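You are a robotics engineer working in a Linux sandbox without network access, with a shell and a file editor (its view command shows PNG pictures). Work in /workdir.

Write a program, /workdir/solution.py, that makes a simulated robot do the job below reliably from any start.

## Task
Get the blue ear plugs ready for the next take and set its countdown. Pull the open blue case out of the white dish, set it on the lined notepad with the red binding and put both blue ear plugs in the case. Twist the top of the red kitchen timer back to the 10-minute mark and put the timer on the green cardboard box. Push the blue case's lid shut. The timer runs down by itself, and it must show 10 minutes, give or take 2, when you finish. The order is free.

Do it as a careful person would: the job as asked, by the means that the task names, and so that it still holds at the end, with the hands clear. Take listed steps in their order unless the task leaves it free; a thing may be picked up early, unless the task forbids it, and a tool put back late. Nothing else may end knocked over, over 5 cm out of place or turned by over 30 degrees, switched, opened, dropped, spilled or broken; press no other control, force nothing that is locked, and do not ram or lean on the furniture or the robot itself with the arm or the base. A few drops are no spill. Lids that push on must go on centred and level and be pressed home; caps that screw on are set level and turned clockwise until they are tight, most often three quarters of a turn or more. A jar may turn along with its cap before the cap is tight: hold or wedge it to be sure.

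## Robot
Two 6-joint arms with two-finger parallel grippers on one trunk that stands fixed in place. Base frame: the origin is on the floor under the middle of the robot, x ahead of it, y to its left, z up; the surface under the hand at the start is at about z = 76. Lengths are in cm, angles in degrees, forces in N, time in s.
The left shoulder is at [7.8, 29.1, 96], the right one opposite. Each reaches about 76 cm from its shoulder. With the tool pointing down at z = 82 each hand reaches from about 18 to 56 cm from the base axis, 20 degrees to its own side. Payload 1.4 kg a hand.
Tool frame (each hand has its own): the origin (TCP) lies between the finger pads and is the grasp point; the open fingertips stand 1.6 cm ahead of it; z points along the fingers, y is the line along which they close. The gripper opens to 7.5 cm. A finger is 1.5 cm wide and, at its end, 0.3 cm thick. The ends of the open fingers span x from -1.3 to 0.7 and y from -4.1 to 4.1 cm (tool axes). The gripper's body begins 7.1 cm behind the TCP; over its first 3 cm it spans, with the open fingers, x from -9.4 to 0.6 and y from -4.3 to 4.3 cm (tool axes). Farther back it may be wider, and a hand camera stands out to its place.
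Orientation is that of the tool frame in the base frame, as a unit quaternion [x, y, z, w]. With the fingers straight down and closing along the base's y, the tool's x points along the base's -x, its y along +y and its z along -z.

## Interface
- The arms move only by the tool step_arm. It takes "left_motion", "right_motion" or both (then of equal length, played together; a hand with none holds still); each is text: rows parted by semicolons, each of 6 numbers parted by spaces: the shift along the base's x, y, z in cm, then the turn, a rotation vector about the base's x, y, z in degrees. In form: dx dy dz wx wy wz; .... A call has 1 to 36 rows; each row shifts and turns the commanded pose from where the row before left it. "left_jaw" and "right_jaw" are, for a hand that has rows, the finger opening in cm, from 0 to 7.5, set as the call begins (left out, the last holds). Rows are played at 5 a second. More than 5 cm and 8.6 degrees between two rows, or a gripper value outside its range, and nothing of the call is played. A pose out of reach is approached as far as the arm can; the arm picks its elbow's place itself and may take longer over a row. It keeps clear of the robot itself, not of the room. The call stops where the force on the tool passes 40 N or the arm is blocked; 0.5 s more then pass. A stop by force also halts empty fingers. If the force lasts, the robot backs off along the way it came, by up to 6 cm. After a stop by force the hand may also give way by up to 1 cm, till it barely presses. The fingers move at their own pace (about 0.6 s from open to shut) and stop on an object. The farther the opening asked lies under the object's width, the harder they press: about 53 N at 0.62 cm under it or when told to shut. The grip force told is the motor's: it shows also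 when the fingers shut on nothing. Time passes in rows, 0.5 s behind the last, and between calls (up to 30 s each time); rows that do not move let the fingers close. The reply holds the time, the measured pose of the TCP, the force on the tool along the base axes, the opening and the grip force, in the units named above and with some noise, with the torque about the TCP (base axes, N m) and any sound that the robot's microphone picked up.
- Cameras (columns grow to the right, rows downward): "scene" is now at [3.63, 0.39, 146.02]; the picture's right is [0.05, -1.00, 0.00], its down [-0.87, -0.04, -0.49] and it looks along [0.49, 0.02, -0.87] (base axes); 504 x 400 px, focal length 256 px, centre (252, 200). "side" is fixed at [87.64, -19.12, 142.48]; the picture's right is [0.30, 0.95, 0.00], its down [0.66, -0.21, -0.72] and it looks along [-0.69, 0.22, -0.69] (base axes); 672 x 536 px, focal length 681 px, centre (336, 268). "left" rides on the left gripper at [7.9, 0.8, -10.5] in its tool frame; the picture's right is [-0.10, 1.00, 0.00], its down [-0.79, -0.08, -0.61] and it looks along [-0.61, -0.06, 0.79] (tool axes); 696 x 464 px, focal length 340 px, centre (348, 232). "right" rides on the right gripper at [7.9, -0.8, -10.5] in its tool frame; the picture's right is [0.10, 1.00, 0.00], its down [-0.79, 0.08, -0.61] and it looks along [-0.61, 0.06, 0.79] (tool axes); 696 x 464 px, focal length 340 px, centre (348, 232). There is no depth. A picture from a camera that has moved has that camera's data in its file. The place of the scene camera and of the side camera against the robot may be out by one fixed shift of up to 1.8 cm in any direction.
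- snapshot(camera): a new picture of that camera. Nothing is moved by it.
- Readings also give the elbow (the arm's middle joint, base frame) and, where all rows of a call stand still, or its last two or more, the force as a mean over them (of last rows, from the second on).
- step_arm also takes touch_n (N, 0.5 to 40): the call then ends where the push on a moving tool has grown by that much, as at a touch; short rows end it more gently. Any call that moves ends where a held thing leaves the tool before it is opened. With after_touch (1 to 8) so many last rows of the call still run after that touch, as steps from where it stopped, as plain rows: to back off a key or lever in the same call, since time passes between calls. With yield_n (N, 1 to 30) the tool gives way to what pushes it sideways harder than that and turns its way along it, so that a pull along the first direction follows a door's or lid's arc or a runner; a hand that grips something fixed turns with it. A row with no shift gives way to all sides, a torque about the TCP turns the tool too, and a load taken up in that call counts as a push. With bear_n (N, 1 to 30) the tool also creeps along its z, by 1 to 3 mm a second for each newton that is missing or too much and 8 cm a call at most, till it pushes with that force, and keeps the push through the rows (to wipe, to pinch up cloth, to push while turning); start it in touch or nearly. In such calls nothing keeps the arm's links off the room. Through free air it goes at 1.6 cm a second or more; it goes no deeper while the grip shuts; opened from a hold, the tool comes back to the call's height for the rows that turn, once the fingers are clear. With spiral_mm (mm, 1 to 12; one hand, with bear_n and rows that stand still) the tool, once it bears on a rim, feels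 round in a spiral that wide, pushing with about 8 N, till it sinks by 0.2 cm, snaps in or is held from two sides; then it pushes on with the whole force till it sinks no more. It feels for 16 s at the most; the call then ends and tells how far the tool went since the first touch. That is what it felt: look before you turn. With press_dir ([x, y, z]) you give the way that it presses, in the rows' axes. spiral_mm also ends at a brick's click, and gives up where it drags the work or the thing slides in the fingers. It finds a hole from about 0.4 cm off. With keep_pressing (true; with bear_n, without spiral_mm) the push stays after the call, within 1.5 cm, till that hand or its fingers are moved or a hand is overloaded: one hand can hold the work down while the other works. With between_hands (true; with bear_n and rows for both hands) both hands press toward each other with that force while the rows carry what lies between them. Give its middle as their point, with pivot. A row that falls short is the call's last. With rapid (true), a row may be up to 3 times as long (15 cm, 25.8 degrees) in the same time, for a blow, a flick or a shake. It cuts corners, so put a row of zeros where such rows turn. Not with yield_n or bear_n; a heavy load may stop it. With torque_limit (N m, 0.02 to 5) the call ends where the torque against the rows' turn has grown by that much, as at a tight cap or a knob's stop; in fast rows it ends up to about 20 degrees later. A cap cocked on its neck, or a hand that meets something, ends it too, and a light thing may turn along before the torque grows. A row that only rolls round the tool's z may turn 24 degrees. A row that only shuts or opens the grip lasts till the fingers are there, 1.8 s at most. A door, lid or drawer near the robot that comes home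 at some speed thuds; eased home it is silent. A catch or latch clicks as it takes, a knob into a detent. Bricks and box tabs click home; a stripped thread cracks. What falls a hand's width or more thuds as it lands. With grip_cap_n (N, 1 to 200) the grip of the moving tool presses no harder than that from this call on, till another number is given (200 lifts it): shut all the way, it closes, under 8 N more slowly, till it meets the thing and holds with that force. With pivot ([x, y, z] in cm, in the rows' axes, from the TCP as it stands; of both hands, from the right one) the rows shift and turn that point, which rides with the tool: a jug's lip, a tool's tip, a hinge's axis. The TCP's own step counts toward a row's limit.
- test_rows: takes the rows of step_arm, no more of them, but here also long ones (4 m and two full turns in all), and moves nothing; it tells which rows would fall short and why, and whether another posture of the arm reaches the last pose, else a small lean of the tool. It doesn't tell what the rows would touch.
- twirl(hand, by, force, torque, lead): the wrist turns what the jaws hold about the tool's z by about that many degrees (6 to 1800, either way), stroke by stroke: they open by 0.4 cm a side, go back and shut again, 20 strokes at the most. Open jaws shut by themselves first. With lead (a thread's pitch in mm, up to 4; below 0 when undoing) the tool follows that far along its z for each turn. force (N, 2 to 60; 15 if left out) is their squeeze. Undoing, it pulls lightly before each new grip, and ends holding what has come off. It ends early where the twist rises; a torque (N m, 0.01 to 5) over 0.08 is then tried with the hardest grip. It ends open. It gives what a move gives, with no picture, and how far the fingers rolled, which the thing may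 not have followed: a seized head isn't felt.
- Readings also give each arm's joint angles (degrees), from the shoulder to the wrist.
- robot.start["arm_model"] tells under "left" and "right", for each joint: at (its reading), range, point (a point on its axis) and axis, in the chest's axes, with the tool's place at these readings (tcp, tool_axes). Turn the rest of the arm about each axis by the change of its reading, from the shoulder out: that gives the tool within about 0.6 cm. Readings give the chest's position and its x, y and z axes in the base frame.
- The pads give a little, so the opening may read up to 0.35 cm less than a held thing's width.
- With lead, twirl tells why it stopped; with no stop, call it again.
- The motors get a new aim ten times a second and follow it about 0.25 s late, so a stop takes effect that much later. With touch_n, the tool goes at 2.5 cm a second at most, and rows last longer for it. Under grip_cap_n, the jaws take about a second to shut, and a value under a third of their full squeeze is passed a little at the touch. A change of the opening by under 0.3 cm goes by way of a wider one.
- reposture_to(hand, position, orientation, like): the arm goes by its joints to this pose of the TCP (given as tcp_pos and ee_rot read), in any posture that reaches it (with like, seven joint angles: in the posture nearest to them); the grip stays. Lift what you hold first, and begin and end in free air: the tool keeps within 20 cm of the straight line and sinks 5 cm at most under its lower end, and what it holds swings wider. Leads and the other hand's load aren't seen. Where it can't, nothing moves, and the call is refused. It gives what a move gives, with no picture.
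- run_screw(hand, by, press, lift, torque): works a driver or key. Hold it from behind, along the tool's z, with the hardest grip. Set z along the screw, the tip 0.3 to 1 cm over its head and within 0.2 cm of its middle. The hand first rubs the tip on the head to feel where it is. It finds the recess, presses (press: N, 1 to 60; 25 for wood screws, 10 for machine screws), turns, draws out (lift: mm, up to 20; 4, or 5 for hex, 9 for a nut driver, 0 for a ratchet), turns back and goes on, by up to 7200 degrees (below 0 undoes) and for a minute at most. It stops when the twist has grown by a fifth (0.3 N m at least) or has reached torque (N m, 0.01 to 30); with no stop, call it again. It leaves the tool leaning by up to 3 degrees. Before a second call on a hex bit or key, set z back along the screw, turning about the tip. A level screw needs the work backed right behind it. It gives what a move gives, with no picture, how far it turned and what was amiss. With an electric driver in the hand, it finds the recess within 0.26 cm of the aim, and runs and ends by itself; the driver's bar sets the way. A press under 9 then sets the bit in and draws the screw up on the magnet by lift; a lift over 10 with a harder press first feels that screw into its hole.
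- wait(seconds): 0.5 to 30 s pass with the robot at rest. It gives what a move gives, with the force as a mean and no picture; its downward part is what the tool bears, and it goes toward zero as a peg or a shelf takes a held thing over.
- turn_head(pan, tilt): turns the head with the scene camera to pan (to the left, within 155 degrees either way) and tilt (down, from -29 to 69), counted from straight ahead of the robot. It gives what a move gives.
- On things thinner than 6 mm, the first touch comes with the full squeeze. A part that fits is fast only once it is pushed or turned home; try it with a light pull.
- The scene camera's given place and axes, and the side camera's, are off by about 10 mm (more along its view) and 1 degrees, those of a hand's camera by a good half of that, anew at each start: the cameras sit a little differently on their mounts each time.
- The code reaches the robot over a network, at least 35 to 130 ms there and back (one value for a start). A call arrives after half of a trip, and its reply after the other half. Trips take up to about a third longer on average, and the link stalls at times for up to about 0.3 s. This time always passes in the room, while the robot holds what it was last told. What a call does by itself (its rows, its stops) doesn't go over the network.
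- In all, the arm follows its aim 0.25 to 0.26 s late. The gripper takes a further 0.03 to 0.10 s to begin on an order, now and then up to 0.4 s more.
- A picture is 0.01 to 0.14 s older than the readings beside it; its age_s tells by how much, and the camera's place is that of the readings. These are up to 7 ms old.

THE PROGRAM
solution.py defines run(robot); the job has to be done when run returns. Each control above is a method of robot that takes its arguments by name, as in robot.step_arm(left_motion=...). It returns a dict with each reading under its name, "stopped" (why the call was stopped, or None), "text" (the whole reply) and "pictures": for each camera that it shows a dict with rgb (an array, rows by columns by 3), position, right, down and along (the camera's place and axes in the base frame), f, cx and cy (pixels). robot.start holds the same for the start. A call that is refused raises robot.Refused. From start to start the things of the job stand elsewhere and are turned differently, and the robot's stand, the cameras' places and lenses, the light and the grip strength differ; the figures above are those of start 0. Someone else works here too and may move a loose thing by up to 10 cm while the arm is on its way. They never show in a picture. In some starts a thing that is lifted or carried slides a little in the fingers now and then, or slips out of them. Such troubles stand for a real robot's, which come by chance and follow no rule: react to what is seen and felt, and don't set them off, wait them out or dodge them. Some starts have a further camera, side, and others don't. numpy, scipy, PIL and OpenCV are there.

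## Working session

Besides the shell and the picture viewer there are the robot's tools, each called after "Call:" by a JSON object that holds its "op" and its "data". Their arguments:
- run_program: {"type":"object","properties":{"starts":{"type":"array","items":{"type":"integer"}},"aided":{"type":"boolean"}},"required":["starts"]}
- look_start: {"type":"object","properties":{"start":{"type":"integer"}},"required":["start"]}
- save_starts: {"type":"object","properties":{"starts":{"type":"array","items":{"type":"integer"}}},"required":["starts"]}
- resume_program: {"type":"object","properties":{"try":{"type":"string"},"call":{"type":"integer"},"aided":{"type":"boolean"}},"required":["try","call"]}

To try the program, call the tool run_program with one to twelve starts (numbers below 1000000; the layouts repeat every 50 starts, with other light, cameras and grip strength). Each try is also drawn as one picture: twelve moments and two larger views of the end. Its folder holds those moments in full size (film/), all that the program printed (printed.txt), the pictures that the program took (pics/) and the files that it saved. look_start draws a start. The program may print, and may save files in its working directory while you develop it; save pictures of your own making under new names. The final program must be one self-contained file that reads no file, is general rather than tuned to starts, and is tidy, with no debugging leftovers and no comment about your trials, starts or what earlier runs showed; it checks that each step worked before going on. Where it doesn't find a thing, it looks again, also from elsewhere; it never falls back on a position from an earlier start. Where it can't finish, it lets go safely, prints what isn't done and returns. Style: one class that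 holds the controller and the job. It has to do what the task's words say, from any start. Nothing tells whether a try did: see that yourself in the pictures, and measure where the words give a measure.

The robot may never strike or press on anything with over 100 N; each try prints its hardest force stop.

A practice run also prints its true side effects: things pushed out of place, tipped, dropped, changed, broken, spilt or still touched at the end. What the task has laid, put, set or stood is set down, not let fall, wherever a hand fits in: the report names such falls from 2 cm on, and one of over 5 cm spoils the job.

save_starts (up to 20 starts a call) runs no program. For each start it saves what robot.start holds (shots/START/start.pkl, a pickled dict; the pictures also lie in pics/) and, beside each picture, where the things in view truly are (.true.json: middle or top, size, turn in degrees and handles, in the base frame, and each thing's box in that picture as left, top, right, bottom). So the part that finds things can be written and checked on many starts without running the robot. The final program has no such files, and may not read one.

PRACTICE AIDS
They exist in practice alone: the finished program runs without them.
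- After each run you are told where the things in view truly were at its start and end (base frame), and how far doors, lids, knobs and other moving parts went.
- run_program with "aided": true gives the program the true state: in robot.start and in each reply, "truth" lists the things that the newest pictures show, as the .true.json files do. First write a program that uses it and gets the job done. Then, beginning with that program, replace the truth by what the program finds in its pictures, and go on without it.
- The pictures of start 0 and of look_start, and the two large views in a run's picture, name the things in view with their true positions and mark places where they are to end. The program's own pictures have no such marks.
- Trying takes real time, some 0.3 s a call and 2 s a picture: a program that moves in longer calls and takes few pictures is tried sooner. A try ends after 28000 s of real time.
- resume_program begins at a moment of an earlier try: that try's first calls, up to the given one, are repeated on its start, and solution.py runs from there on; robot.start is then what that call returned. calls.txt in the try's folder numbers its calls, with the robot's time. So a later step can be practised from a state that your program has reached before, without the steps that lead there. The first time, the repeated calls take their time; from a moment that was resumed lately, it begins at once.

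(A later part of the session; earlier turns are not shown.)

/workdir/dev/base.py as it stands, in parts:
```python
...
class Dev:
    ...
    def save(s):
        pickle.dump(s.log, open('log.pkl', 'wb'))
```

```bash
cd /workdir && cat src/c_ctl.py
```

```text
# ---------------------------------------------------------------- the controller and the job

PARKED = np.array([-33.0, -10.0, 105.0, 69.0, 90.0, -65.0])
DRAWN_IN = np.array([24.0, -14.0, 112.0, 66.0, 90.0, 12.0])
SURVEYING = np.array([29.0, 6.0, 95.0, 60.0, 97.0, 20.0])
FRICTION = np.array([0.15, 0.66, 0.28, 0.2, 0.16, 0.25])
STIFFNESS = np.array([115.0, 115.0, 115.0, 30.0, 20.0, 20.0])
CREEP = np.array([0.15, 0.13, 0.25, 0.3, 0.15, 0.12])
SCENE_SPREAD = np.array([1.2, 1.2, 1.8, 0.8, 0.8, 0.8])
# Where the left hand searches from (x, y, yaw, lean); the right one mirrors it.
LOOKOUTS = [(24, 16, -30, 0), (24, 22, 25, 0), (38, 14, -15, 10), (24, 16, -85, 0)]
PLUG_JAW, RELEASE_JAW, CASE_JAW = 2.6, 1.3, 5.4
RELEASE_HEIGHT = 1.8
TIMER_WIDTHS, TIMER_WEIGHT = (5.6, 6.6), 1.4
CARRY_HEIGHT = BOX_HEIGHT + 1.9
MOST_TRIES = 9


class EarPlugJob:
    """Drives the robot through the job. A step that can't be finished raises RuntimeError."""

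    def __init__(self, robot):
        self.robot = robot
        self.reply = robot.start
        self.troubles = (RuntimeError, ValueError, robot.Refused)
        self.tries = Counter()
        self.arms = {hand: self.describe_arm(hand) for hand in HANDS}
        spreads = dict(left=ARM_SPREAD, right=ARM_SPREAD, scene=SCENE_SPREAD, **{name: np.ones(6) for name in KINDS})
        ends = np.cumsum([len(spread) for spread in spreads.values()])
        self.slots = {name: np.arange(end - len(spreads[name]), end) for name, end in zip(spreads, ends)}
        self.state = np.zeros(ends[-1])
        self.doubt = np.diag(np.concatenate(list(spreads.values())) ** 2)
        self.levels = {name: TABLE for name in KINDS} | {'case': TABLE + DISH_FLOOR}
        self.known = set()
        self.fresh = set()
        self.load = None
        self.loose_plugs = []
        self.packed_plugs = []
        self.plugs_laid = self.plugs_in = 0
        self.latched = False
        self.ringing_time = self.mark = None
        self.dial_read = False
        self.timer_stands = True

    def describe_arm(self, hand):
        model = self.reply['arm_model'][hand]
        chest = np.array(self.reply['chest position'])
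        at, ranges, points, axes = (np.array(model[key], float)[JOINTS] for key in ('at', 'range', 'point', 'axis'))
        arm = SimpleNamespace(at=at, ranges=ranges, points=points + chest, tcp=model['tcp'] + chest,
                              axes=axes / np.linalg.norm(axes, axis=1, keepdims=True),
                              tool=Rotation.from_matrix(np.transpose(model['tool_axes'])).as_matrix())
        arm.joints = arm.aim = self.joints(hand, arm)
        arm.sag, arm.jaw, arm.barred = np.zeros(6), None, []
        return arm

    # ------------------------------------------------------------ moving

    def reading(self, hand):
        return np.array(self.reply[hand + '_tcp_pos']), Rotation.from_quat(self.reply[hand + '_ee_rot']).as_matrix()

    def joints(self, hand, arm):
        """The joint angles, made finer by the reading of the tool's pose."""
        return inverse(arm, *self.reading(hand), np.array(self.reply[hand + '_joint angles'])[JOINTS])

    def gap(self, hand):
        return self.reply[hand + '_finger_gap']

    def errors(self, hand):
        return self.state[self.slots[hand]]

    def tool(self, hand):
        """Where the tool truly is: its place and its axes."""
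        return forward(self.arms[hand], self.arms[hand].joints, self.errors(hand))[:2]

    def posture(self, hand, place, axes):
        """Joint angles that truly bring the tool to a pose, or None if it is out of reach."""
        joints = inverse(self.arms[hand], place, axes, errors=self.errors(hand))
        return None if joints is None or leeway(self.arms[hand], wrap(joints)) < 0 else wrap(joints)

    def take(self, reply):
        """Keep a reply's readings. The play of a joint that has moved is no longer known."""
        self.reply = reply
        for hand, arm in self.arms.items():
            before, arm.joints = arm.joints, self.joints(hand, arm)
            kept = np.ones(len(self.state))
            play = self.slots[hand][-6:]
            kept[play] = np.exp(-np.sqrt(abs(arm.joints - before) / 40))
            self.state *= kept
            self.doubt *= np.outer(kept, kept)
            self.doubt[play, play] += (1 - kept[play] ** 2) * PLAY ** 2

    def drive(self, routes, jaw=None, pace=4.5, rest=0, **options):
        """Lead the hands through lists of joint angles in one call; True if they went all the way."""
        paths = {}
        for hand, route in routes.items():
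            arm = self.arms[hand]
            path = [arm.aim]
            for joints in route:
                poses = [forward(arm, between)[:2] for between in np.linspace(path[-1], joints, 9)]
                rows = max(max(np.linalg.norm(b[0] - a[0]) / pace, np.linalg.norm(turn_between(a[1], b[1])) / 8)
                           for a, b in zip(poses, poses[1:]))
                path.extend(np.linspace(path[-1], joints, int(8 * rows) + 2)[1:])
            paths[hand] = path
        length = max(max(map(len, paths.values())) + rest, 2)
        paths = {hand: path + path[-1:] * (length - len(path)) for hand, path in paths.items()}
        return all(self.play({hand: path[first:first + 37] for hand, path in paths.items()}, jaw, options)
                   for first in range(0, length - 1, 36))

    def play(self, paths, jaw, options):
        call = dict(options)
        for hand, path in paths.items():
            poses = [forward(self.arms[hand], joints)[:2] for joints in path]
            rows = [np.r_[b[0] - a[0], turn_between(a[1], b[1])] for a, b in zip(poses, poses[1:])]
            call[hand + '_motion'] = '; '.join(' '.join(f'{value:.4f}' for value in row) for row in rows)
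            if jaw not in (None, self.arms[hand].jaw):
                call[hand + '_jaw'] = self.arms[hand].jaw = float(jaw)
                call.setdefault('grip_cap_n', 200)
        self.take(self.robot.step_arm(**call))
        whole = not self.reply['stopped'] and 'out of reach' not in self.reply['text']
        for hand, path in paths.items():
            self.arms[hand].aim = path[-1] if whole else self.aim_after_stop(hand, path)
        return whole

    def aim_after_stop(self, hand, path):
        arm = self.arms[hand]
        line = np.vstack([np.linspace(a, b, 12) for a, b in zip(path, path[1:])])
        place, axes = self.reading(hand)
        poses = [forward(arm, joints)[:2] for joints in line]
        misses = [np.hypot(np.linalg.norm(p - place), np.linalg.norm(turn_between(a, axes)) / 8) for p, a in poses]
        return line[np.argmin(misses)] if min(misses) < 1.0 else arm.joints

    def route(self, hand, poses):
        route = [self.posture(hand, *pose) for pose in poses]
        if any(joints is None for joints in route):
            raise self.blocked(hand, poses[-1], 'it cannot reach that far')
        return route

    def blocked(self, hand, pose, reason):
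        """Keep later plans away from a pose that the hand did not get to."""
        self.arms[hand].barred.append(pose)
        return RuntimeError(f'the {hand} hand did not get there: {reason}')

    def go(self, hand, *poses, push=0.0, **options):
        """Move the tool through poses, aiming past them by what friction, sag and a push downward hold back."""
        arm, route = self.arms[hand], self.route(hand, poses)
        route[-1] += arm.sag + FRICTION * np.tanh((route[-1] - ([arm.joints] + route)[-2]) / CREEP)
        for joints in route:
            place, _, points, directions = forward(arm, joints)
            joints -= push * np.cross(directions, place - points)[:, 2] / STIFFNESS
        if not self.drive({hand: np.clip(route, *(arm.ranges + [0.5, -0.5]).T)}, **options):
            raise self.blocked(hand, self.tool(hand), self.reply['stopped'] or 'it fell short')

    def withdraw(self, hand, height):
        """Draw the fingers back from a thing, as far as the arm can."""
        poses = [hover(self.tool(hand), share * height) for share in (0.25, 0.5, 0.75, 1.0)]
        self.go(hand, *[pose for pose in poses if self.posture(hand, *pose) is not None] or poses, pace=2)

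    def settle(self, hand, pose, tolerance=0.12, tries=4):
        """Close in on a nearby pose."""
        arm, (place, axes) = self.arms[hand], pose
        for _ in range(tries):
            self.go(hand, (place, axes), pace=1.0)
            now, now_axes = self.tool(hand)
            say('      settle', now - place)  #DEV
            if np.linalg.norm(now - place) > 1.0:
                raise self.blocked(hand, pose, 'something is in its way')
            arm.sag = np.clip(arm.sag + 0.2 * (self.posture(hand, place, axes) - arm.joints), -0.6, 0.6)
            if (abs(now - place) < tolerance).all():
                break
            axes = turn(0.3 * turn_between(now_axes, axes)) @ now_axes

    def grip(self, hand, jaw, force=200):
        """Work the fingers, with the arm aimed at where it is so that it doesn't creep on; gives their gap."""
        self.drive({hand: [self.arms[hand].joints + self.arms[hand].sag]})
        self.drive({hand: []}, jaw, grip_cap_n=force)
        return self.gap(hand)

    # ------------------------------------------------------------ seeing

    def pose(self, name):
        return self.state[self.slots[name][:5]]

    def calibrate_camera(self, hand):
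        """Find how a hand's camera sits against its fingers, which have to be open."""
        view = open_picture(self.robot.snapshot(camera=hand)['pictures'][hand])
        place, axes = self.reading(hand)
        view.place, view.axes = (view.place - place) @ axes, axes.T @ view.axes
        self.arms[hand].mount = locate_camera(view, self.gap(hand))

    def camera_pose(self, view, errors):
        if view.camera == 'scene':
            return view.told[0] + errors[:3], turn(errors[3:]) @ view.told[1]
        arm = self.arms[view.camera]
        place, axes = forward(arm, view.joints, errors)[:2]
        return place + axes @ arm.mount[0], axes @ arm.mount[1]

    def put_camera(self, view):
        """Give a picture its camera's most likely pose, and the variants of it that span the doubt."""
        slot = self.slots[view.camera]
        steps = np.linalg.cholesky(self.doubt[np.ix_(slot, slot)]).T
        view.variants = [self.camera_pose(view, self.state[slot] + step) for step in steps]
        view.place, view.axes = self.camera_pose(view, self.state[slot])

    def picture(self, camera):
        """A new picture, with the camera where it truly is and the robot with its load masked out."""
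        view = open_picture(self.robot.snapshot(camera=camera)['pictures'][camera])
        view.camera, view.told = camera, (view.place, view.axes)
        view.joints = self.arms[camera].joints if camera in HANDS else None
        self.put_camera(view)
        ball = lathe([(2.5, -4.0), (4.6, 0.0), (2.5, 4.0)], 8)
        for hand, arm in self.arms.items():
            place, axes, points, _ = forward(arm, arm.joints, self.errors(hand))
            parts = gripper_parts(self.gap(hand))
            if hand != camera:
                paint(view, view.hidden, [np.vstack([ball + a, ball + b]) for a, b in zip(points, points[1:])
                                          if min((np.array([a, b]) - view.place) @ view.axes[:, 2]) > 5])
                parts.append(block([0, 10], [-2.5, 2.5], [-9.5, -13.5]))
            if self.load and self.load.hand == hand:
                parts += self.load.parts
            paint(view, view.hidden, [part @ axes.T + place for part in parts])
        if camera in HANDS and view.place[0] < 16.5:
            paint(view, view.hidden, [block([view.place[0], 17], view.place[1] + np.array([-12, 12]), [83])])
        view.hidden = cv2.dilate(view.hidden, np.ones((7, 7), np.uint8))
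        return view

    def look(self, camera, needed=None):
        """Take a picture and learn from it. Where several things seem to have moved, it is the camera that is out."""
        view, slot = self.picture(camera), self.slots[camera]
        absent = 'timer' if 'fallen timer' in self.known else 'fallen timer'
        names = [name for name in KINDS if name not in ('plug', absent, self.load and self.load.name)]
        before = self.state.copy(), self.doubt.copy(), self.known.copy()
        if self.study(view, names) > 1:
            self.state, self.doubt, self.known = before
            self.doubt[slot, slot] += (ARM_SPREAD if camera in HANDS else SCENE_SPREAD) ** 2 / 2
            self.put_camera(view)
            self.study(view, sorted(names, key=lambda name: name in view.found and not view.found[name].moved))
        self.fresh.update(view.found)
        self.note_plugs(view)
        if needed and needed not in view.found:
            raise RuntimeError(f'the {needed} is not to be seen where it was')
        return view

    def study(self, view, names):
        """Find things in a picture; gives how many have moved.

        A poor fit far from where a thing has just been seen is passed over, and a far view of the case is too vague
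        to learn from.
        """
        view.found = {}
        for name in names:
            fit = sighting(view, name, self.levels[name], self.pose(name) if name in self.known else None)
            if fit and (fit.cover > 0.6 or name not in self.fresh or apart(fit.pose, self.pose(name)) < 12):
                view.found[name] = fit
                if name != 'case' or fit.blob.length > 130:
                    self.learn(view, fit)
                elif name not in self.known or apart(fit.pose, self.pose(name)) > 3:
                    self.renew(name, fit.pose, 0.3)
        return sum(fit.moved for fit in view.found.values())

    def note_plugs(self, view):
        """Add the loose plugs in a picture to those seen before. The scene camera only hints at where they lie."""
        def loose(pixel):
            return 'case' not in self.known or off_outline(view, pixel[None], shape('case', self.pose('case')))[0] > 2

        view.plugs, hints = [], []
        if view.camera == 'scene':
            hints = [np.r_[spot, 0, 0] for spot in blue_specks(view) if loose(project(view, spot))]
        else:
            fits = [fit_blob(view, 'plug', blob, self.ground(on_level(view, blob.middle, TABLE + 1)))
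                    for blob in blobs(view, 'blue') if loose(blob.middle)]
            view.plugs = [fit.pose for fit in fits if fit and fit.pose[0] < 68]
        others, self.loose_plugs = self.loose_plugs + hints, list(view.plugs)
        for other in others:
            if all(apart(other, plug) > 2.5 for plug in self.loose_plugs):
                self.loose_plugs.append(other)

    def ground(self, spot):
        """The height of what lies under a spot."""
        for name, half, height in (('box', (3, 4.5), BOX_HEIGHT), ('notepad', (5.3, 7.4), PAD_HEIGHT),
                                   ('dish', (3.5, 3.5), DISH_FLOOR)):
            if name in self.known and (abs(within(self.pose(name), spot)[:2]) < half).all():
                return TABLE + height
        return TABLE

    def renew(self, name, pose, height_spread=0.05):
        """Forget where a thing was and start again from this pose."""
        slot = self.slots[name]
        self.state[slot] = np.r_[pose[:2], self.levels[name], pose[3:], 0.0]
        self.doubt[slot, :] = self.doubt[:, slot] = 0.0
        self.doubt[slot, slot] = np.array([5, 5, height_spread, 60, 3 * KINDS[name].bend_spread, 0.4]) ** 2
        self.known.add(name)

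    def learn(self, view, fit):
        """Kalman update from one outline. A thing that is too far from where it was has been moved."""
        slot = self.slots[fit.name]
        both = np.r_[self.slots[view.camera], slot]
        paper = paper_edge(view, fit.pose) if fit.name == 'notepad' else np.zeros((0, 2))

        def misfit(values):
            view.place, view.axes = self.camera_pose(view, values[:-6])
            errors = off_outline(view, fit.blob.edge, shape(fit.name, values[-6:-1])) - values[-1]
            return np.r_[errors, off_outline(view, paper, placed([SHEET], values[-6:-1]))] if len(paper) else errors

        if fit.name not in self.known:
            self.renew(fit.name, fit.pose)
        self.state[slot[5]] = self.doubt[slot[5], :] = self.doubt[:, slot[5]] = 0.0
        self.doubt[slot, slot] += np.array([0.02, 0.02, 0.0, 0.3, KINDS[fit.name].bend_spread / 4, 0.4]) ** 2
        for _ in range(2):
            mean, information = self.state[both], np.linalg.inv(self.doubt[np.ix_(both, both)])
            first = np.r_[mean[:-6], fit.pose, 0.0]
            first[-3] = mean[-3] + wrap(first[-3] - mean[-3], 180 if fit.name == 'box' else 360)
            weight = min(fit.blob.length / 6, 15 if len(paper) == 0 else 25) / (len(fit.blob.edge) + len(paper))
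            values, total = robust_fit(misfit, first, mean, information, (2, 1, 0.7, 0.7), weight)
            surprise = ((values - mean) @ information @ (values - mean) +
                        weight * np.log((0.5 + misfit(values) ** 2) / (0.5 + misfit(first) ** 2)).sum())
            fit.surprise = surprise; self.trace(view, fit)  #DEV
            if surprise < 25:
                break
            fit.moved = True
            self.renew(fit.name, fit.pose, 0.5)
        gain = self.doubt[:, both] @ information
        self.state += gain @ (values - mean)
        self.doubt += gain @ (np.linalg.inv(total) - self.doubt[np.ix_(both, both)]) @ gain.T
        self.put_camera(view)
```

```bash
cd /workdir && python3 -c "
from PIL import Image, ImageDraw
n=['063','065','069','075','078','080']
W=Image.new('RGB',(696*2,464*3))
for i,k in enumerate(n):
    im=Image.open(f'runs/038_start717/pics/{k}_left.png').convert('RGB'); ImageDraw.Draw(im).text((5,5),k,fill='yellow'); W.paste(im,((i%2)*696,(i//2)*464))
W.save('/tmp/m717.png')"; ls dev
```

```text
base.py
cal1.py
cal2.py
cal3.py
cal_004_start1.pkl
cal_004_start25.pkl
col.py
common.py
dl.py
e1.py
ed.py
ex1.py
ex2.py
ex3.py
ex4.py
ex5.py
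ex6.py
ex7.py
ex8.py
final.py
fing.py
kin.py
knock.py
lay.py
layouts.pkl
lib.py
m.png
m2.png
miss.py
mk.sh
mont.py
moved.py
mv2.py
o.sh
o.txt
plan.py
probe2.py
probe_self.py
q1.py
q2.py
q3.py
q4.py
q5.py
scenes0.png
scenes1.png
scenes2.png
see.py
shp.py
sl.py
slide.py
solution_033.py
sp.py
sum.py
t.py
t1.py
t_bay.py
t_dial.py
t_dial2.py
t_fall.py
t_false.py
t_find.py
t_fp.py
t_held.py
t_in.py
t_in2.py
t_in3.py
t_iou.py
t_last.py
t_near.py
t_page.py
t_probe2.py
t_speck.py
t_survey.py
t_w.py
tr.py
trip.py
v0.py
v1.py
w.sh
x_drop.py
x_prof.py
```

View /tmp/m717.png

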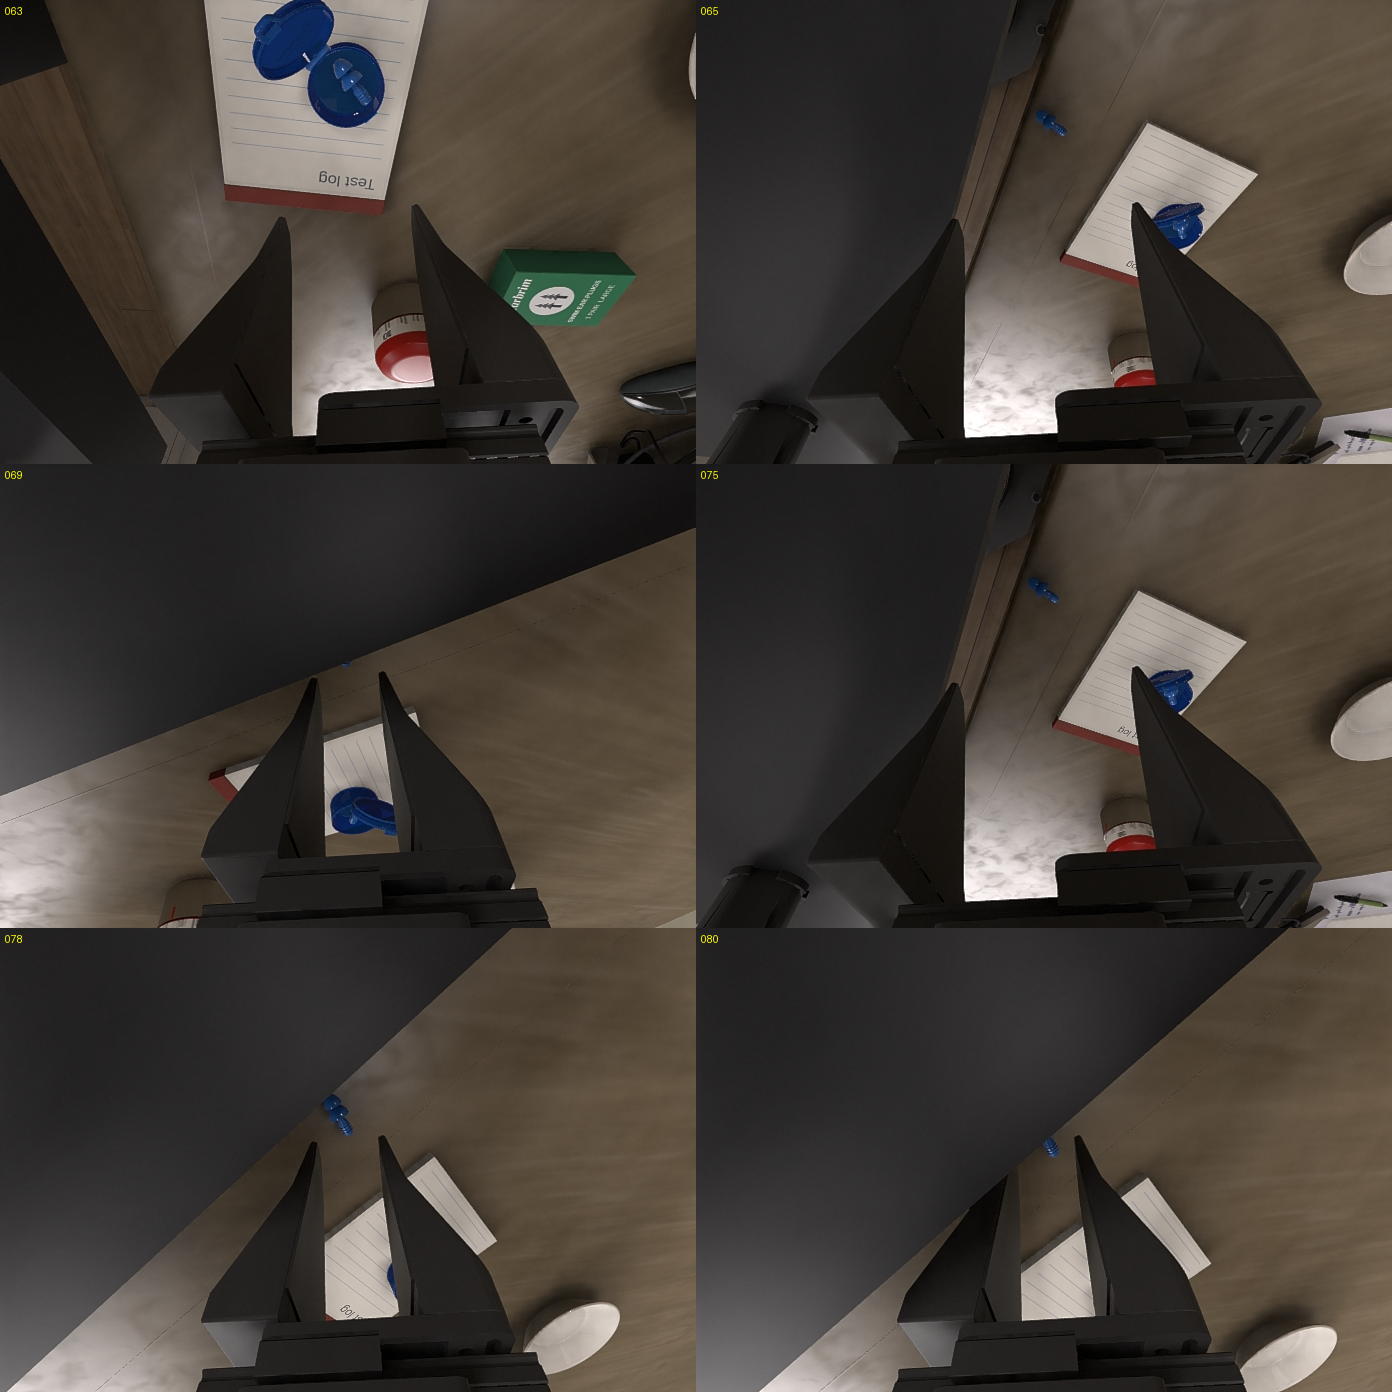

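```bash
cd /workdir && cat src/a_geo.py; cat dev/mk.sh dev/ed.py dev/common.py; sed -n 1,200p src/z_dev.py
```

```text
"""Pack the blue ear plugs into their case on the notepad and set the kitchen timer.

Lengths are in cm and angles in degrees. Things are found by their colour and
located by fitting their outlines. Every picture also refines, in one Kalman
filter, how the arms and cameras truly lie against their readings.
"""
from collections import Counter
from itertools import product
from types import SimpleNamespace

import cv2
import numpy as np
from scipy.ndimage import gaussian_filter1d, map_coordinates
from scipy.spatial import ConvexHull
from scipy.spatial.transform import Rotation

HANDS = ('left', 'right')
TABLE = 76.0
UP = np.array([0.0, 0.0, 1.0])
WIDE = 7.5
TIP = 1.6
FINGERTIP = np.array([-0.16, 0.0, TIP])

PAD_HEIGHT, BOX_HEIGHT, DISH_FLOOR = 0.68, 2.6, 0.8
CASE_RADIUS, CASE_HEIGHT, LID_TOP = 1.91, 1.61, 2.08
TIMER_RADIUS, TIMER_HEIGHT = 3.11, 6.3


# ---------------------------------------------------------------- geometry

def turn(vector):
    """Rotation matrix of a rotation vector."""
    return cv2.Rodrigues(np.radians(np.asarray(vector, float)))[0]


def turn_between(first, second):
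    """Rotation vector that takes one orientation to another."""
    return Rotation.from_matrix(second @ first.T).as_rotvec(degrees=True)


def heading(yaw):
    return np.array([np.cos(np.radians(yaw)), np.sin(np.radians(yaw)), 0.0])


def yaw_of(vector):
    return np.degrees(np.arctan2(vector[1], vector[0]))


def wrap(angle, period=360.0):
    return (angle + period / 2) % period - period / 2


def apart(first, second):
    """Distance between two places, seen from above."""
    return np.hypot(first[0] - second[0], first[1] - second[1])


def tool_axes(yaw, lean=0.0, roll=0.0):
    """Fingers down, the camera looking along yaw, the fingertips tipped forward by lean and sideways by roll."""
    return turn(UP * yaw) @ turn([roll, 0, 0]) @ turn([0, -lean, 0]) @ np.diag([-1.0, 1.0, -1.0])


def tool_at(spot, axes, point=FINGERTIP):
    """The tool pose that puts a point of the tool on a spot."""
    return spot - axes @ point, axes


def raised(pose, height):
    return pose[0] + height * UP, pose[1]


def hover(pose, height):
    """A tool pose drawn back to this height, half upward and half along the fingers."""
    way = UP - pose[1][:, 2]
    return pose[0] + way * height / way[2], pose[1]


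def block(xs, ys, zs):
    return np.array([[x, y, z] for x in xs for y in ys for z in zs], float)


def lathe(profile, sides=36):
    """Corners of a round body with these (radius, height) pairs."""
    ring = np.array([heading(a) for a in np.arange(sides) * 360 / sides])
    return np.vstack([radius * ring + height * UP for radius, height in profile])


def solid(corners):
    """The planes that bound a convex body."""
    return np.unique(ConvexHull(corners).equations.round(4), axis=0)


def clearance(planes, points):
    return (points @ planes[:, :3].T + planes[:, 3]).max(1).min()


def cheapest(options, cost, surcharge, limit=np.inf):
    """The option with the least cost plus surcharge, and that sum. Surcharges are reckoned only where needed."""
    best = None
    for option in sorted(options, key=lambda option: cost(*option)):
        if cost(*option) >= limit:
            break
        total = cost(*option) + surcharge(*option)
        if total < limit:
            best, limit = option, total
    return best, limit


def robust_fit(misfit, first, mean, information, scales, weight=1.0):
    """Gauss-Newton with a prior and a narrowing Cauchy loss: the values and their information."""
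    values = np.array(first, float)
    for scale in scales:
        errors = misfit(values)
        slopes = np.array([misfit(values + step) - errors for step in np.eye(len(values)) * 2e-3]) / 2e-3
        weighted = slopes * weight / (scale ** 2 + errors ** 2)
        total = information + weighted @ slopes.T
        values -= np.linalg.solve(total, information @ (values - mean) + weighted @ errors)
    return values, total


# ---------------------------------------------------------------- arms

JOINTS = [0, 1, 3, 4, 5, 6]
MID_POSTURE = np.array([30.0, 40.0, 75.0, 60.0, 90.0, 0.0])
# An arm's errors: joint offsets, joint gains, shift and tilt of its foot, and the joints' present play.
PLAY = np.array([0.15, 0.15, 0.15, 0.2, 0.2, 0.2])
ARM_SPREAD = np.r_[[1.5] * 6, [0.7, 1.5, 1.5, 1.5, 1.0, 0.3], [0.9] * 3, [0.7] * 2, PLAY]


def forward(arm, joints, errors=None):
    """Tool place and axes, and the joints' points and axes; with errors, where they truly are."""
    axes, shift = np.eye(3), np.zeros(3)
    if errors is not None:
        joints = joints + errors[:6] + errors[6:12] * (joints - MID_POSTURE) / 100 + errors[17:]
        axes = turn([errors[15], errors[16], 0.0])
        shift = arm.points[0] - axes @ arm.points[0] + errors[12:15]
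    points, directions = [], []
    for axis, point, angle in zip(arm.axes, arm.points, joints - arm.at):
        points.append(axes @ point + shift)
        directions.append(axes @ axis)
        axes = axes @ turn(axis * angle)
        shift = points[-1] - axes @ point
    return axes @ arm.tcp + shift, axes @ arm.tool, np.array(points), np.array(directions)


def inverse(arm, place, axes, near=MID_POSTURE, errors=None):
    """Joint angles for a tool pose, heedless of their ranges; None if the arm is too short."""
    joints = np.array(near, float)
    for _ in range(30):
        at, at_axes, points, directions = forward(arm, joints, errors)
        miss = np.r_[place - at, 20 * np.radians(turn_between(at_axes, axes))]
        if np.linalg.norm(miss) < 0.005:
            return joints
        slopes = np.vstack([np.cross(directions, at - points).T, 20 * directions.T])
        step = np.degrees(np.linalg.solve(slopes.T @ slopes + 0.05 * np.eye(6), slopes.T @ miss))
        joints += step * min(1.0, 25 / np.abs(step).max())
    return None


def leeway(arm, joints):
    """How far the joints are from the ends of their ranges and the elbow from being stretched."""
    return min((joints - arm.ranges[:, 0]).min() - 1.5, (arm.ranges[:, 1] - joints).min() - 1.5, (joints[2] - 22) / 3)


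def gripper_parts(gap):
    """The fingers and the gripper's body as convex pieces in the tool frame."""
    sections = [block([0.52, -0.85], [0, 0.3], [TIP]), block([0.6, -4.6], [0, 0.75], [-1.2]),
                block([0.6, -9.4], [0, 2.4], [-4.8]), block([0.6, -9.4], [0, 2.5], [-7.1])]
    parts = [(np.vstack(pair) + [0, gap / 2, 0]) * [1, side, 1]
             for side in (1, -1) for pair in zip(sections, sections[1:])]
    return parts + [block([0.6, -9.4], [-4.6, 4.6], [-6.2, -10.5])]


def gripper_points(gap):
    """Points all over the fingers, the gripper's body and its camera."""
    blends = [np.linspace([1, 0], [0, 1], count) for count in (9, 4, 3)]
    filled = [np.einsum('ia,jb,kc,abcd->ijkd', *blends, part.reshape(2, 2, 2, 3)).reshape(-1, 3)
              for part in gripper_parts(gap)]
    return np.vstack(filled + [lathe([(1.4, 2.6), (2.7, 1.3), (3.0, -0.5)], 10) + [7.9, 0.0, -10.5]])


#!/bin/bash
cd /workdir; cat src/a_geo.py src/b_vis.py src/c_ctl.py $(ls src/d_*.py 2>/dev/null) src/z_dev.py "$@" > solution.py; python3 -m py_compile solution.py && echo built
def ed(f,*pairs):
    p='/workdir/src/'+f; s=open(p).read()
    for a,b in zip(pairs[::2],pairs[1::2]):
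        assert s.count(a)==1,(s.count(a),a)
        s=s.replace(a,b)
    open(p,'w').write(s)
def cut(f,a,b,new):
    p='/workdir/src/'+f; s=open(p).read(); i=s.index(a); j=s.index(b,i+1) if b else len(s)
    open(p,'w').write(s[:i]+new+s[j:])
import json,pickle,glob,os,numpy as np
def truth(s):
    T={}
    for f in glob.glob(f'/workdir/shots/{s}/pics/*.true.json'):
        for t in json.load(open(f))['things']:
            k=(t['name'],tuple(t['centre']))
            T[k]=t
    return list(T.values())
def start(s): return pickle.load(open(f'/workdir/shots/{s}/start.pkl','rb'))
    # ---- development helpers
    def trace(self, view, fit):
        DEV.cur.append('%s%s(%.0f)' % ('!' if fit.surprise > 25 else '', fit.name[:3], fit.surprise))

    def dev_release(self, hand, side, at_case, middle):
        v = self.picture(hand); v.tag = 'release'
        place, axes = self.tool(hand); S = turn(UP * (self.pose('case')[3] + 180 + at_case[0]))
        est = (place + axes @ middle - self.pose('case')[:3]) @ S
        if 'plugs' in DEV.T:
            c = np.array(DEV.T[TN['case']]['centre']) - 0.8 * UP
            t = min(DEV.T['plugs'], key=lambda t: apart(t['centre'], c))
            say('      RELEASE side', side, 'est', est, 'true', (t['centre'] - c) @ S, 'yaw', round(wrap(t['yaw'] - yaw_of(S[:, 0]))), 'tilt', t.get('tilt'))
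        true('plugs', 'case')


import pickle, time, builtins
np.set_printoptions(precision=2, suppress=True, linewidth=200)
DEV = SimpleNamespace(cur=[], log=[], moves=[], T={}, out=[], calls=[])
TN = {'notepad': 'test log pad', 'box': 'large ear plug box', 'timer': 'kitchen timer', 'dish': 'drying dish', 'case': 'ear plug case', 'lid': 'ear plug case lid', 'dial': 'dial'}


PAR = dict(z=1.8, side=0.5, open=1.3)


def print(*a):
    say('PRINT', *a); builtins.print(*a)


def say(*a):
    DEV.out.append(' '.join(str(x) for x in a))


def note(r):
    pl = [t for t in r.get('truth', []) if t['name'] == 'two-flange ear plug']
    pl = [t for t in pl if t['centre'][0] < 70]
    for t in r.get('truth', []):
        if t['centre'][0] < 74 or 'case' not in t['name']: DEV.T[t['name']] = t
    if pl: DEV.T['plugs'] = pl


def true(*names):
    o = []
    for n in names:
        for t in (DEV.T.get('plugs', []) if n == 'plugs' else [DEV.T[TN[n]]] if TN[n] in DEV.T else []):
            o.append('%s %s %s %s %s' % (n, t['centre'], t.get('yaw', ''), t.get('tilt', ''), t.get('now', '')))
    if o: say('      TRUE', ' | '.join(o))


class Tap:
    def __init__(s, robot): s._r = robot; s.start = robot.start; s.Refused = robot.Refused; note(robot.start); DEV.calls.append(('start', {}, robot.start))
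    def __getattr__(s, n):
        def f(**k):
            r = getattr(s._r, n)(**k); note(r)
            DEV.calls.append((n, k, {a: ({c: {x: y for x, y in p.items() if x != 'rgb'} for c, p in b.items()} if a == 'pictures' else b) for a, b in r.items()}))
            return r
        return f


class DevJob(EarPlugJob):
    def play(self, paths, jaw, options):
        before = {h: self.arms[h].joints for h in paths}
        ok = super().play(paths, jaw, options); r = self.reply
        extra = {k: v for k, v in r.items() if not (k.startswith(('left_', 'right_', 'chest', 'head', 'left joints', 'right joints')) or k in ('stopped', 'text', 'time', 'truth', 'pictures'))}
        for h in paths:
            a = self.arms[h]; DEV.moves.append((h, before[h], np.array(paths[h]), a.aim, a.joints, ok, r[h + '_force']))
            p, R = self.tool(h)
            say('#%d t=%.1f' % (len(DEV.calls) - 1, r['time']), h[0], p, 'y%.0f l%.0f' % (yaw_of(np.cross(R[:, 1], UP)), np.degrees(np.arcsin(-R[2, 0]))), 'e', self.reading(h)[0] - forward(a, a.aim)[0],
                'F', r[h + '_force'], 'gap', r[h + '_finger_gap'], r[h + '_grip_force'], (r['stopped'] or '')[:70], extra or '')
        return ok
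    def picture(self, camera, *a):
        v = super().picture(camera, *a); v.tool = self.tool(camera) if camera in HANDS else None; v.load = self.load; v.est = {n: self.pose(n) for n in self.known}; v.n = len(DEV.calls) - 1; v.truth = dict(DEV.T); DEV.log.append(v); v.gap = self.gap(camera) if camera in HANDS else 0
        if len(DEV.log) > 6: DEV.log[-7] = slim(DEV.log[-7])
        return v
    def look(self, camera, *a, **k):
        DEV.cur = []; t = time.process_time()
        try: super().look(camera, *a, **k)
        finally: v = DEV.log[-1]; v.est = {n: self.pose(n) for n in self.known}; say('   #%d look' % v.n, camera, ' '.join(DEV.cur), 'plugs', [p[:2].round(1) for p in v.plugs], '%.1fs' % (time.process_time() - t))
        return v
    def tell(self, *names):
        say('      EST', ' | '.join('%s %s' % (n, self.pose(n)) for n in names))


def slim(v):
    return SimpleNamespace(**{k: x for k, x in vars(v).items() if k not in ('rgb', 'masks', 'hidden', 'blobs')})


def run(robot):
    job = DevJob(Tap(robot))
    try:
        job.run()
    except BaseException:
        import traceback; say(traceback.format_exc()); raise
    finally:
        open('out.txt', 'w').write('\n'.join(DEV.out) + '\n')
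        pickle.dump(dict(views=[slim(v) for v in DEV.log], moves=DEV.moves, state=job.state, arms=job.arms, slots=job.slots, calls=DEV.calls), open('log.pkl', 'wb'))
```

```bash
cd /workdir && sed -n 1,235p src/b_vis.py; for k in 065 069 078 080 089; do cat runs/038_start717/pics/${k}_left.json | tr -d '\n ' | cut -c1-420; echo; done
```

```text
# ---------------------------------------------------------------- shapes
# A thing's pose is x, y, z, yaw and a bend: the case's lid angle or a plug's tilt.

CASE_BODY = [lathe([(1.86, 0.0), (CASE_RADIUS, 0.15), (CASE_RADIUS, CASE_HEIGHT)]),
             block([1.8, 2.33], [-0.62, 0.62], [1.42, 1.8])]
HINGE = np.array([2.08, 0.0, CASE_HEIGHT])
LID = [lathe([(1.89, 1.54), (1.89, 1.98), (1.79, LID_TOP)]), block([-1.9, -2.32], [-0.44, 0.44], [1.51, 1.86])]
PLUG = [lathe(profile, 14)[:, [2, 0, 1]] for profile in (
    [(0.13, 1.28), (0.32, 1.08), (0.45, 0.83), (0.49, 0.6)], [(0.24, 0.6), (0.47, 0.28), (0.59, -0.09)],
    [(0.27, -0.09), (0.29, -1.27)])]
PLUG_SPOTS = block(np.linspace(-1, 1, 9), [0], [0.56])
BINDING = block([-5.35, 5.35], [6.22, 7.45], [0.72])
SHEET = block([-5.25, 5.25], [-7.4, 6.22], [PAD_HEIGHT])
NOTEPAD = np.vstack([BINDING, SHEET, SHEET - UP])
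BOX = block([-3.0, 3.0], [-4.5, 4.5], [0.0, BOX_HEIGHT])
PAGE_SPOTS = block(np.linspace(-4, 4, 5), [4.5, 3.0, 1.0], [PAD_HEIGHT])
BOX_SPOTS = block(np.linspace(-2.6, 2.6, 4), np.linspace(-4.1, 4.1, 6), [0.4, 2.2])
DISH = lathe([(2.4, 0.0), (5.55, 2.25)])
TIMER_CAP = lathe([(TIMER_RADIUS, 5.21), (TIMER_RADIUS, 5.32), (2.82, 5.92), (2.03, TIMER_HEIGHT)])
TIMER_BODY = lathe([(TIMER_RADIUS, height) for height in (0.0, 2.0, 4.0, TIMER_HEIGHT)], 20)
TABLE_TOP = np.array([[0.0, 0.0, 1.0, -TABLE]])
ROBOT_BODY = [solid(block([-15, 16.7], [-45, 45], [70, 86.2]))] + [
    solid(lathe([(6.7, 80), (6.7, 100)], 12) + [6, y, 0]) for y in (30, -30)]


def case_parts(lid_angle):
    swing = turn([0, lid_angle, 0])
    return CASE_BODY + [(part - HINGE) @ swing.T + HINGE for part in LID]


def plug_parts(tilt):
    tip = turn([0, -tilt, 0])
    return [part @ tip.T + 0.56 * UP for part in PLUG]


def toppled(part, tilt):
    """A part of the timer when that has tipped over on its rim."""
    tip, middle = turn([0, -tilt, 0]), TIMER_HEIGHT / 2
    return [(part - middle * UP) @ tip.T + tip[2] @ [TIMER_RADIUS, 0, middle] * UP]


def kind(colour, parts, yaws=(0,), bends=(0.0,), bend_spread=0.01, bulk=None, fits=1, roundness=0.0):
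    """A kind of thing: parts are those that show its colour, bulk is all that takes up room.

    It is fitted from so many of its best yaws and bends, and accepted only with an outline at least that round.
    """
    return SimpleNamespace(colour=colour, parts=parts, bulk=bulk or parts, yaws=yaws, bends=bends,
                           bend_spread=bend_spread, fits=fits, roundness=roundness)


KINDS = {
    'box': kind('green', lambda _: [BOX], range(0, 180, 15)),
    'timer': kind('red', lambda _: [TIMER_CAP], bulk=lambda _: [TIMER_BODY]),
    'fallen timer': kind('red', lambda tilt: toppled(TIMER_CAP, tilt), range(0, 360, 45), (75.0,), 20.0,
                         bulk=lambda tilt: toppled(TIMER_BODY, tilt), fits=8, roundness=0.65),
    'dish': kind('white', lambda _: [DISH]),
    'case': kind('blue', case_parts, range(0, 360, 20), range(120, -1, -15), 8.0, fits=3),
    'notepad': kind('red', lambda _: [BINDING], range(0, 360, 15), bulk=lambda _: [NOTEPAD]),
    'plug': kind('blue', plug_parts, range(0, 360, 20), (-4.0,), 8.0, fits=3),
}


def placed(parts, pose):
    spin = turn(UP * pose[3])
    return [part @ spin.T + pose[:3] for part in parts]


def shape(name, pose):
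    return placed(KINDS[name].parts(pose[4]), pose)


def bulk(name, pose):
    return placed(KINDS[name].bulk(pose[4]), pose)


def within(pose, spot):
    """A spot in the frame of a thing."""
    return (spot[:3] - pose[:3]) @ turn(UP * pose[3])


def on_lid(case, angle, point):
    """Where a point of the shut lid is when the lid stands at this angle."""
    return placed([HINGE + turn([0, angle, 0]) @ (point - HINGE)], case)[0]


# ---------------------------------------------------------------- pictures

CONTRAST = {'blue': [-1, 0, 1], 'red': [1, -1, 0], 'green': [-1, 1, 0], 'white': [0, 0, 1]}


def open_picture(picture):
    """A picture with its camera and its colour masks."""
    rgb = cv2.GaussianBlur(picture['rgb'].astype(np.float32), (0, 0), 0.7)
    hue, saturation, value = np.moveaxis(cv2.cvtColor(rgb, cv2.COLOR_RGB2HSV), -1, 0)
    masks = {'blue': (hue > 195) & (hue < 250) & (saturation > 0.33) & (value * saturation > 14),
             'red': ((hue < 15) | (hue > 340)) & (saturation > 0.42) & (value > 35),
             'green': (hue > 115) & (hue < 180) & (saturation > 0.25) & (value > 18),
             'white': (saturation < 0.24) & (value > min(1.4 * np.median(value[:200]), 200))}
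    axes = Rotation.from_matrix(np.array([picture['right'], picture['down'], picture['along']]).T)
    return SimpleNamespace(rgb=rgb, masks=masks, hidden=np.zeros(hue.shape, np.uint8), blobs={}, variants=[],
                           place=np.array(picture['position'], float), axes=axes.as_matrix(),
                           focal=picture['f'], centre=np.array([picture['cx'], picture['cy']]) - 0.5)


def project(view, points):
    seen = (points - view.place) @ view.axes
    return view.focal * seen[..., :2] / np.maximum(seen[..., 2:], 0.5) + view.centre


def on_level(view, pixel, height):
    """Where the ray of a pixel meets this height."""
    ray = view.axes @ np.r_[(pixel - view.centre) / view.focal, 1.0]
    return view.place + ray * (height - view.place[2]) / min(ray[2], -1e-3)


def sample(image, pixels):
    return map_coordinates(image, [pixels[..., 1], pixels[..., 0]], output=float, order=1, mode='nearest')


def in_sight(view, pixels):
    """Which pixels lie in the picture and aren't covered by the robot."""
    inside = (pixels > 3).all(-1) & (pixels < np.array(view.hidden.shape[::-1]) - 4).all(-1)
    return inside & (sample(view.hidden, pixels) < 0.5)


def paint(view, image, parts):
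    for part in parts:
        if ((part - view.place) @ view.axes[:, 2]).max() > 1:
            cv2.fillConvexPoly(image, cv2.convexHull(np.round(project(view, part)).astype(np.int32)), 1)
    return image


def make_blob(edge, area, middle):
    return SimpleNamespace(area=area, middle=middle, length=len(edge), whole=edge, edge=edge[::len(edge) // 130 + 1])


def blobs(view, colour):
    """Patches of a colour, each with its area, its middle and the sharp points of its edge."""
    if colour not in view.blobs:
        mask = cv2.morphologyEx(view.masks[colour].astype(np.uint8), cv2.MORPH_CLOSE, np.ones((3, 3), np.uint8))
        contrast = view.rgb @ np.float32(CONTRAST[colour])
        steps = np.arange(-3.5, 3.6, 0.25)
        view.blobs[colour] = []
        for contour in cv2.findContours(mask, cv2.RETR_EXTERNAL, cv2.CHAIN_APPROX_NONE)[0]:
            moments = cv2.moments(contour)
            if moments['m00'] < 2:
                continue
            line = gaussian_filter1d(contour[:, 0].astype(float), 1.2, axis=0, mode='wrap')
            outward = (np.roll(line, -1, 0) - np.roll(line, 1, 0))[:, ::-1] * [-1, 1]
            outward /= np.linalg.norm(outward, axis=1, keepdims=True) + 1e-9
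            profile = sample(contrast, line[:, None] + outward[:, None] * steps[:, None])
            fall = -4 * gaussian_filter1d(profile, 2, axis=1, order=1, mode='nearest')
            offset = steps[fall.argmax(1)]
            edge = line + outward * offset[:, None]
            edge = edge[(abs(offset) < 3) & (fall.max(1) > 3) & in_sight(view, edge)]
            middle = np.array([moments['m10'], moments['m01']]) / moments['m00']
            view.blobs[colour].append(make_blob(edge, moments['m00'] + len(line) / 2, middle))
    return view.blobs[colour]


def outside(pixels, corners):
    """Signed distance of points from the convex hull of some corners."""
    hull = corners[cv2.convexHull(corners.astype(np.float32), returnPoints=False)[:, 0]]
    normals = (np.concatenate([hull[1:], hull[:1]]) - hull)[:, ::-1] * [1, -1]
    normals /= np.hypot(*normals.T)[:, None] + 1e-12
    return (pixels @ normals.T - (normals * hull).sum(1)).max(1)


def off_outline(view, pixels, parts):
    return np.min([outside(pixels, project(view, part)) for part in parts], axis=0)


def silhouette(view, parts):
    """Area, middle and girth of the hull of a shape in the picture."""
    hull = cv2.convexHull(project(view, np.vstack(parts)).astype(np.float32))
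    moments = cv2.moments(hull)
    area = max(moments['m00'], 1e-6)
    return area, np.array([moments['m10'], moments['m01']]) / area, cv2.arcLength(hull, True)


def fit_blob(view, name, blob, level, known=None):
    """The pose in which a thing that stands at this level explains a blob best, or None."""
    model = KINDS[name]
    bend = model.bends[0] if known is None else known[4]
    middle = np.vstack(model.parts(bend)).mean(0)
    spot = on_level(view, blob.middle, level + middle[2])
    guesses = [np.r_[spot - turn(UP * yaw) @ middle, yaw, bend] for yaw in model.yaws]
    if not (5 < spot[0] < 85 and abs(spot[1]) < 55):
        guesses = []
    if name == 'notepad':
        guesses = [pose for pose in guesses if colour_share(view, 'white', PAGE_SPOTS, pose) > 0.5]
    tracked = known is not None and off_outline(view, blob.middle[None], shape(name, known))[0] < 15
    if tracked:
        guesses += [np.r_[known[:4], other] for other in model.bends if abs(other - bend) > 8] + [known]
    if blob.length < 7 or not guesses or not 0.15 < blob.area / silhouette(view, shape(name, guesses[-1]))[0] < 1.7:
        return None

    def misfit(pose):
        return off_outline(view, blob.edge, shape(name, pose))

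    guesses.sort(key=lambda pose: np.mean(abs(misfit(pose))))
    guesses = guesses[:model.fits] + [known] * int(tracked and model.fits > 1)
    seen = (guesses[0][:3] - view.place) @ view.axes
    slack = np.linalg.norm([0.25] + [(place + axes @ seen - guesses[0][:3])[2] for place, axes in view.variants])
    information = np.diag(np.array([5, 5, slack, 60, model.bend_spread]) ** -2.0)
    fits = [robust_fit(misfit, pose, np.r_[pose[:2], level, pose[3:]], information, (6, 4, 2.5, 1.5, 1, 1),
                       20 / len(blob.edge))[0] for pose in guesses]
    pose = min(fits, key=lambda fit: np.mean(np.minimum(abs(misfit(fit)), 3)) + abs(fit[4] - bend) / 600)
    if name == 'notepad':
        flipped = np.r_[placed([BINDING.mean(0) * [2, 2, 0]], pose)[0], pose[3] + 180, pose[4]]
        pose = max(pose, flipped, key=lambda side: page_contrast(view, side))
        if page_contrast(view, pose) < 0.45:
            return None
    area, _, girth = silhouette(view, shape(name, pose))
    share = np.mean(abs(misfit(pose)) < 1.2 + girth / 400)
    fit = SimpleNamespace(name=name, pose=pose, blob=blob, cover=share * blob.length / girth, moved=False)
    fit.share = share  #DEV
    likely = abs(pose[2] - level) < 1 + 3 * slack and 4 * np.pi * area > model.roundness * girth ** 2
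    return fit if likely and share > 0.62 and fit.cover > 0.35 else None


def colour_share(view, colour, spots, pose):
    """The share of some spots of a thing, as far as they are in sight, that show a colour."""
    pixels = project(view, placed([spots], pose)[0])
    pixels = pixels[in_sight(view, pixels)]
    return sample(view.masks[colour], pixels).mean() if len(pixels) > 3 else 0.0


def page_contrast(view, pose):
    """The share of the page's long edges along which it is brighter than the table beside it."""
    inner, outer = (project(view, placed([block([-x, x], np.linspace(-5, 5.5, 8), [PAD_HEIGHT])], pose)[0])
                    for x in (4.2, 6.6))
    brighter = sample(view.rgb[..., 0], inner) > 1.2 * sample(view.rgb[..., 0], outer)
    seen = in_sight(view, inner) & in_sight(view, outer)
    return (brighter & seen).sum() / (seen.sum() + 2)
{"position":[18.2,10.17,101.26],"right":[0.9419,0.3336,-0.0372],"down":[0.2866,-0.7413,0.6069],"along":[0.1749,-0.5823,-0.7939],"f":340.5,"cx":348.0,"cy":232.0,"age_s":0.046}

{"position":[13.15,4.2,93.77],"right":[0.3793,0.9197,0.1017],"down":[0.7399,-0.3674,0.5635],"along":[0.5557,-0.1384,-0.8198],"f":340.5,"cx":348.0,"cy":232.0,"age_s":0.039}

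{"position":[14.69,4.12,94.83],"right":[0.6578,0.7283,0.1926],"down":[0.6099,-0.6649,0.4314],"along":[0.4422,-0.1662,-0.8814],"f":340.5,"cx":348.0,"cy":232.0,"age_s":0.035}

{"position":[14.68,4.32,92.4],"right":[0.6534,0.7326,0.1908],"down":[0.612,-0.6595,0.4365],"along":[0.4456,-0.1685,-0.8792],"f":340.5,"cx":348.0,"cy":232.0,"age_s":0.029}

{"position":[13.24,4.05,93.76],"right":[0.3826,0.9181,0.1033],"down":[0.7387,-0.3712,0.5625],"along":[0.5549,-0.1389,-0.8203],"f":340.5,"cx":348.0,"cy":232.0,"age_s":0.048}
```

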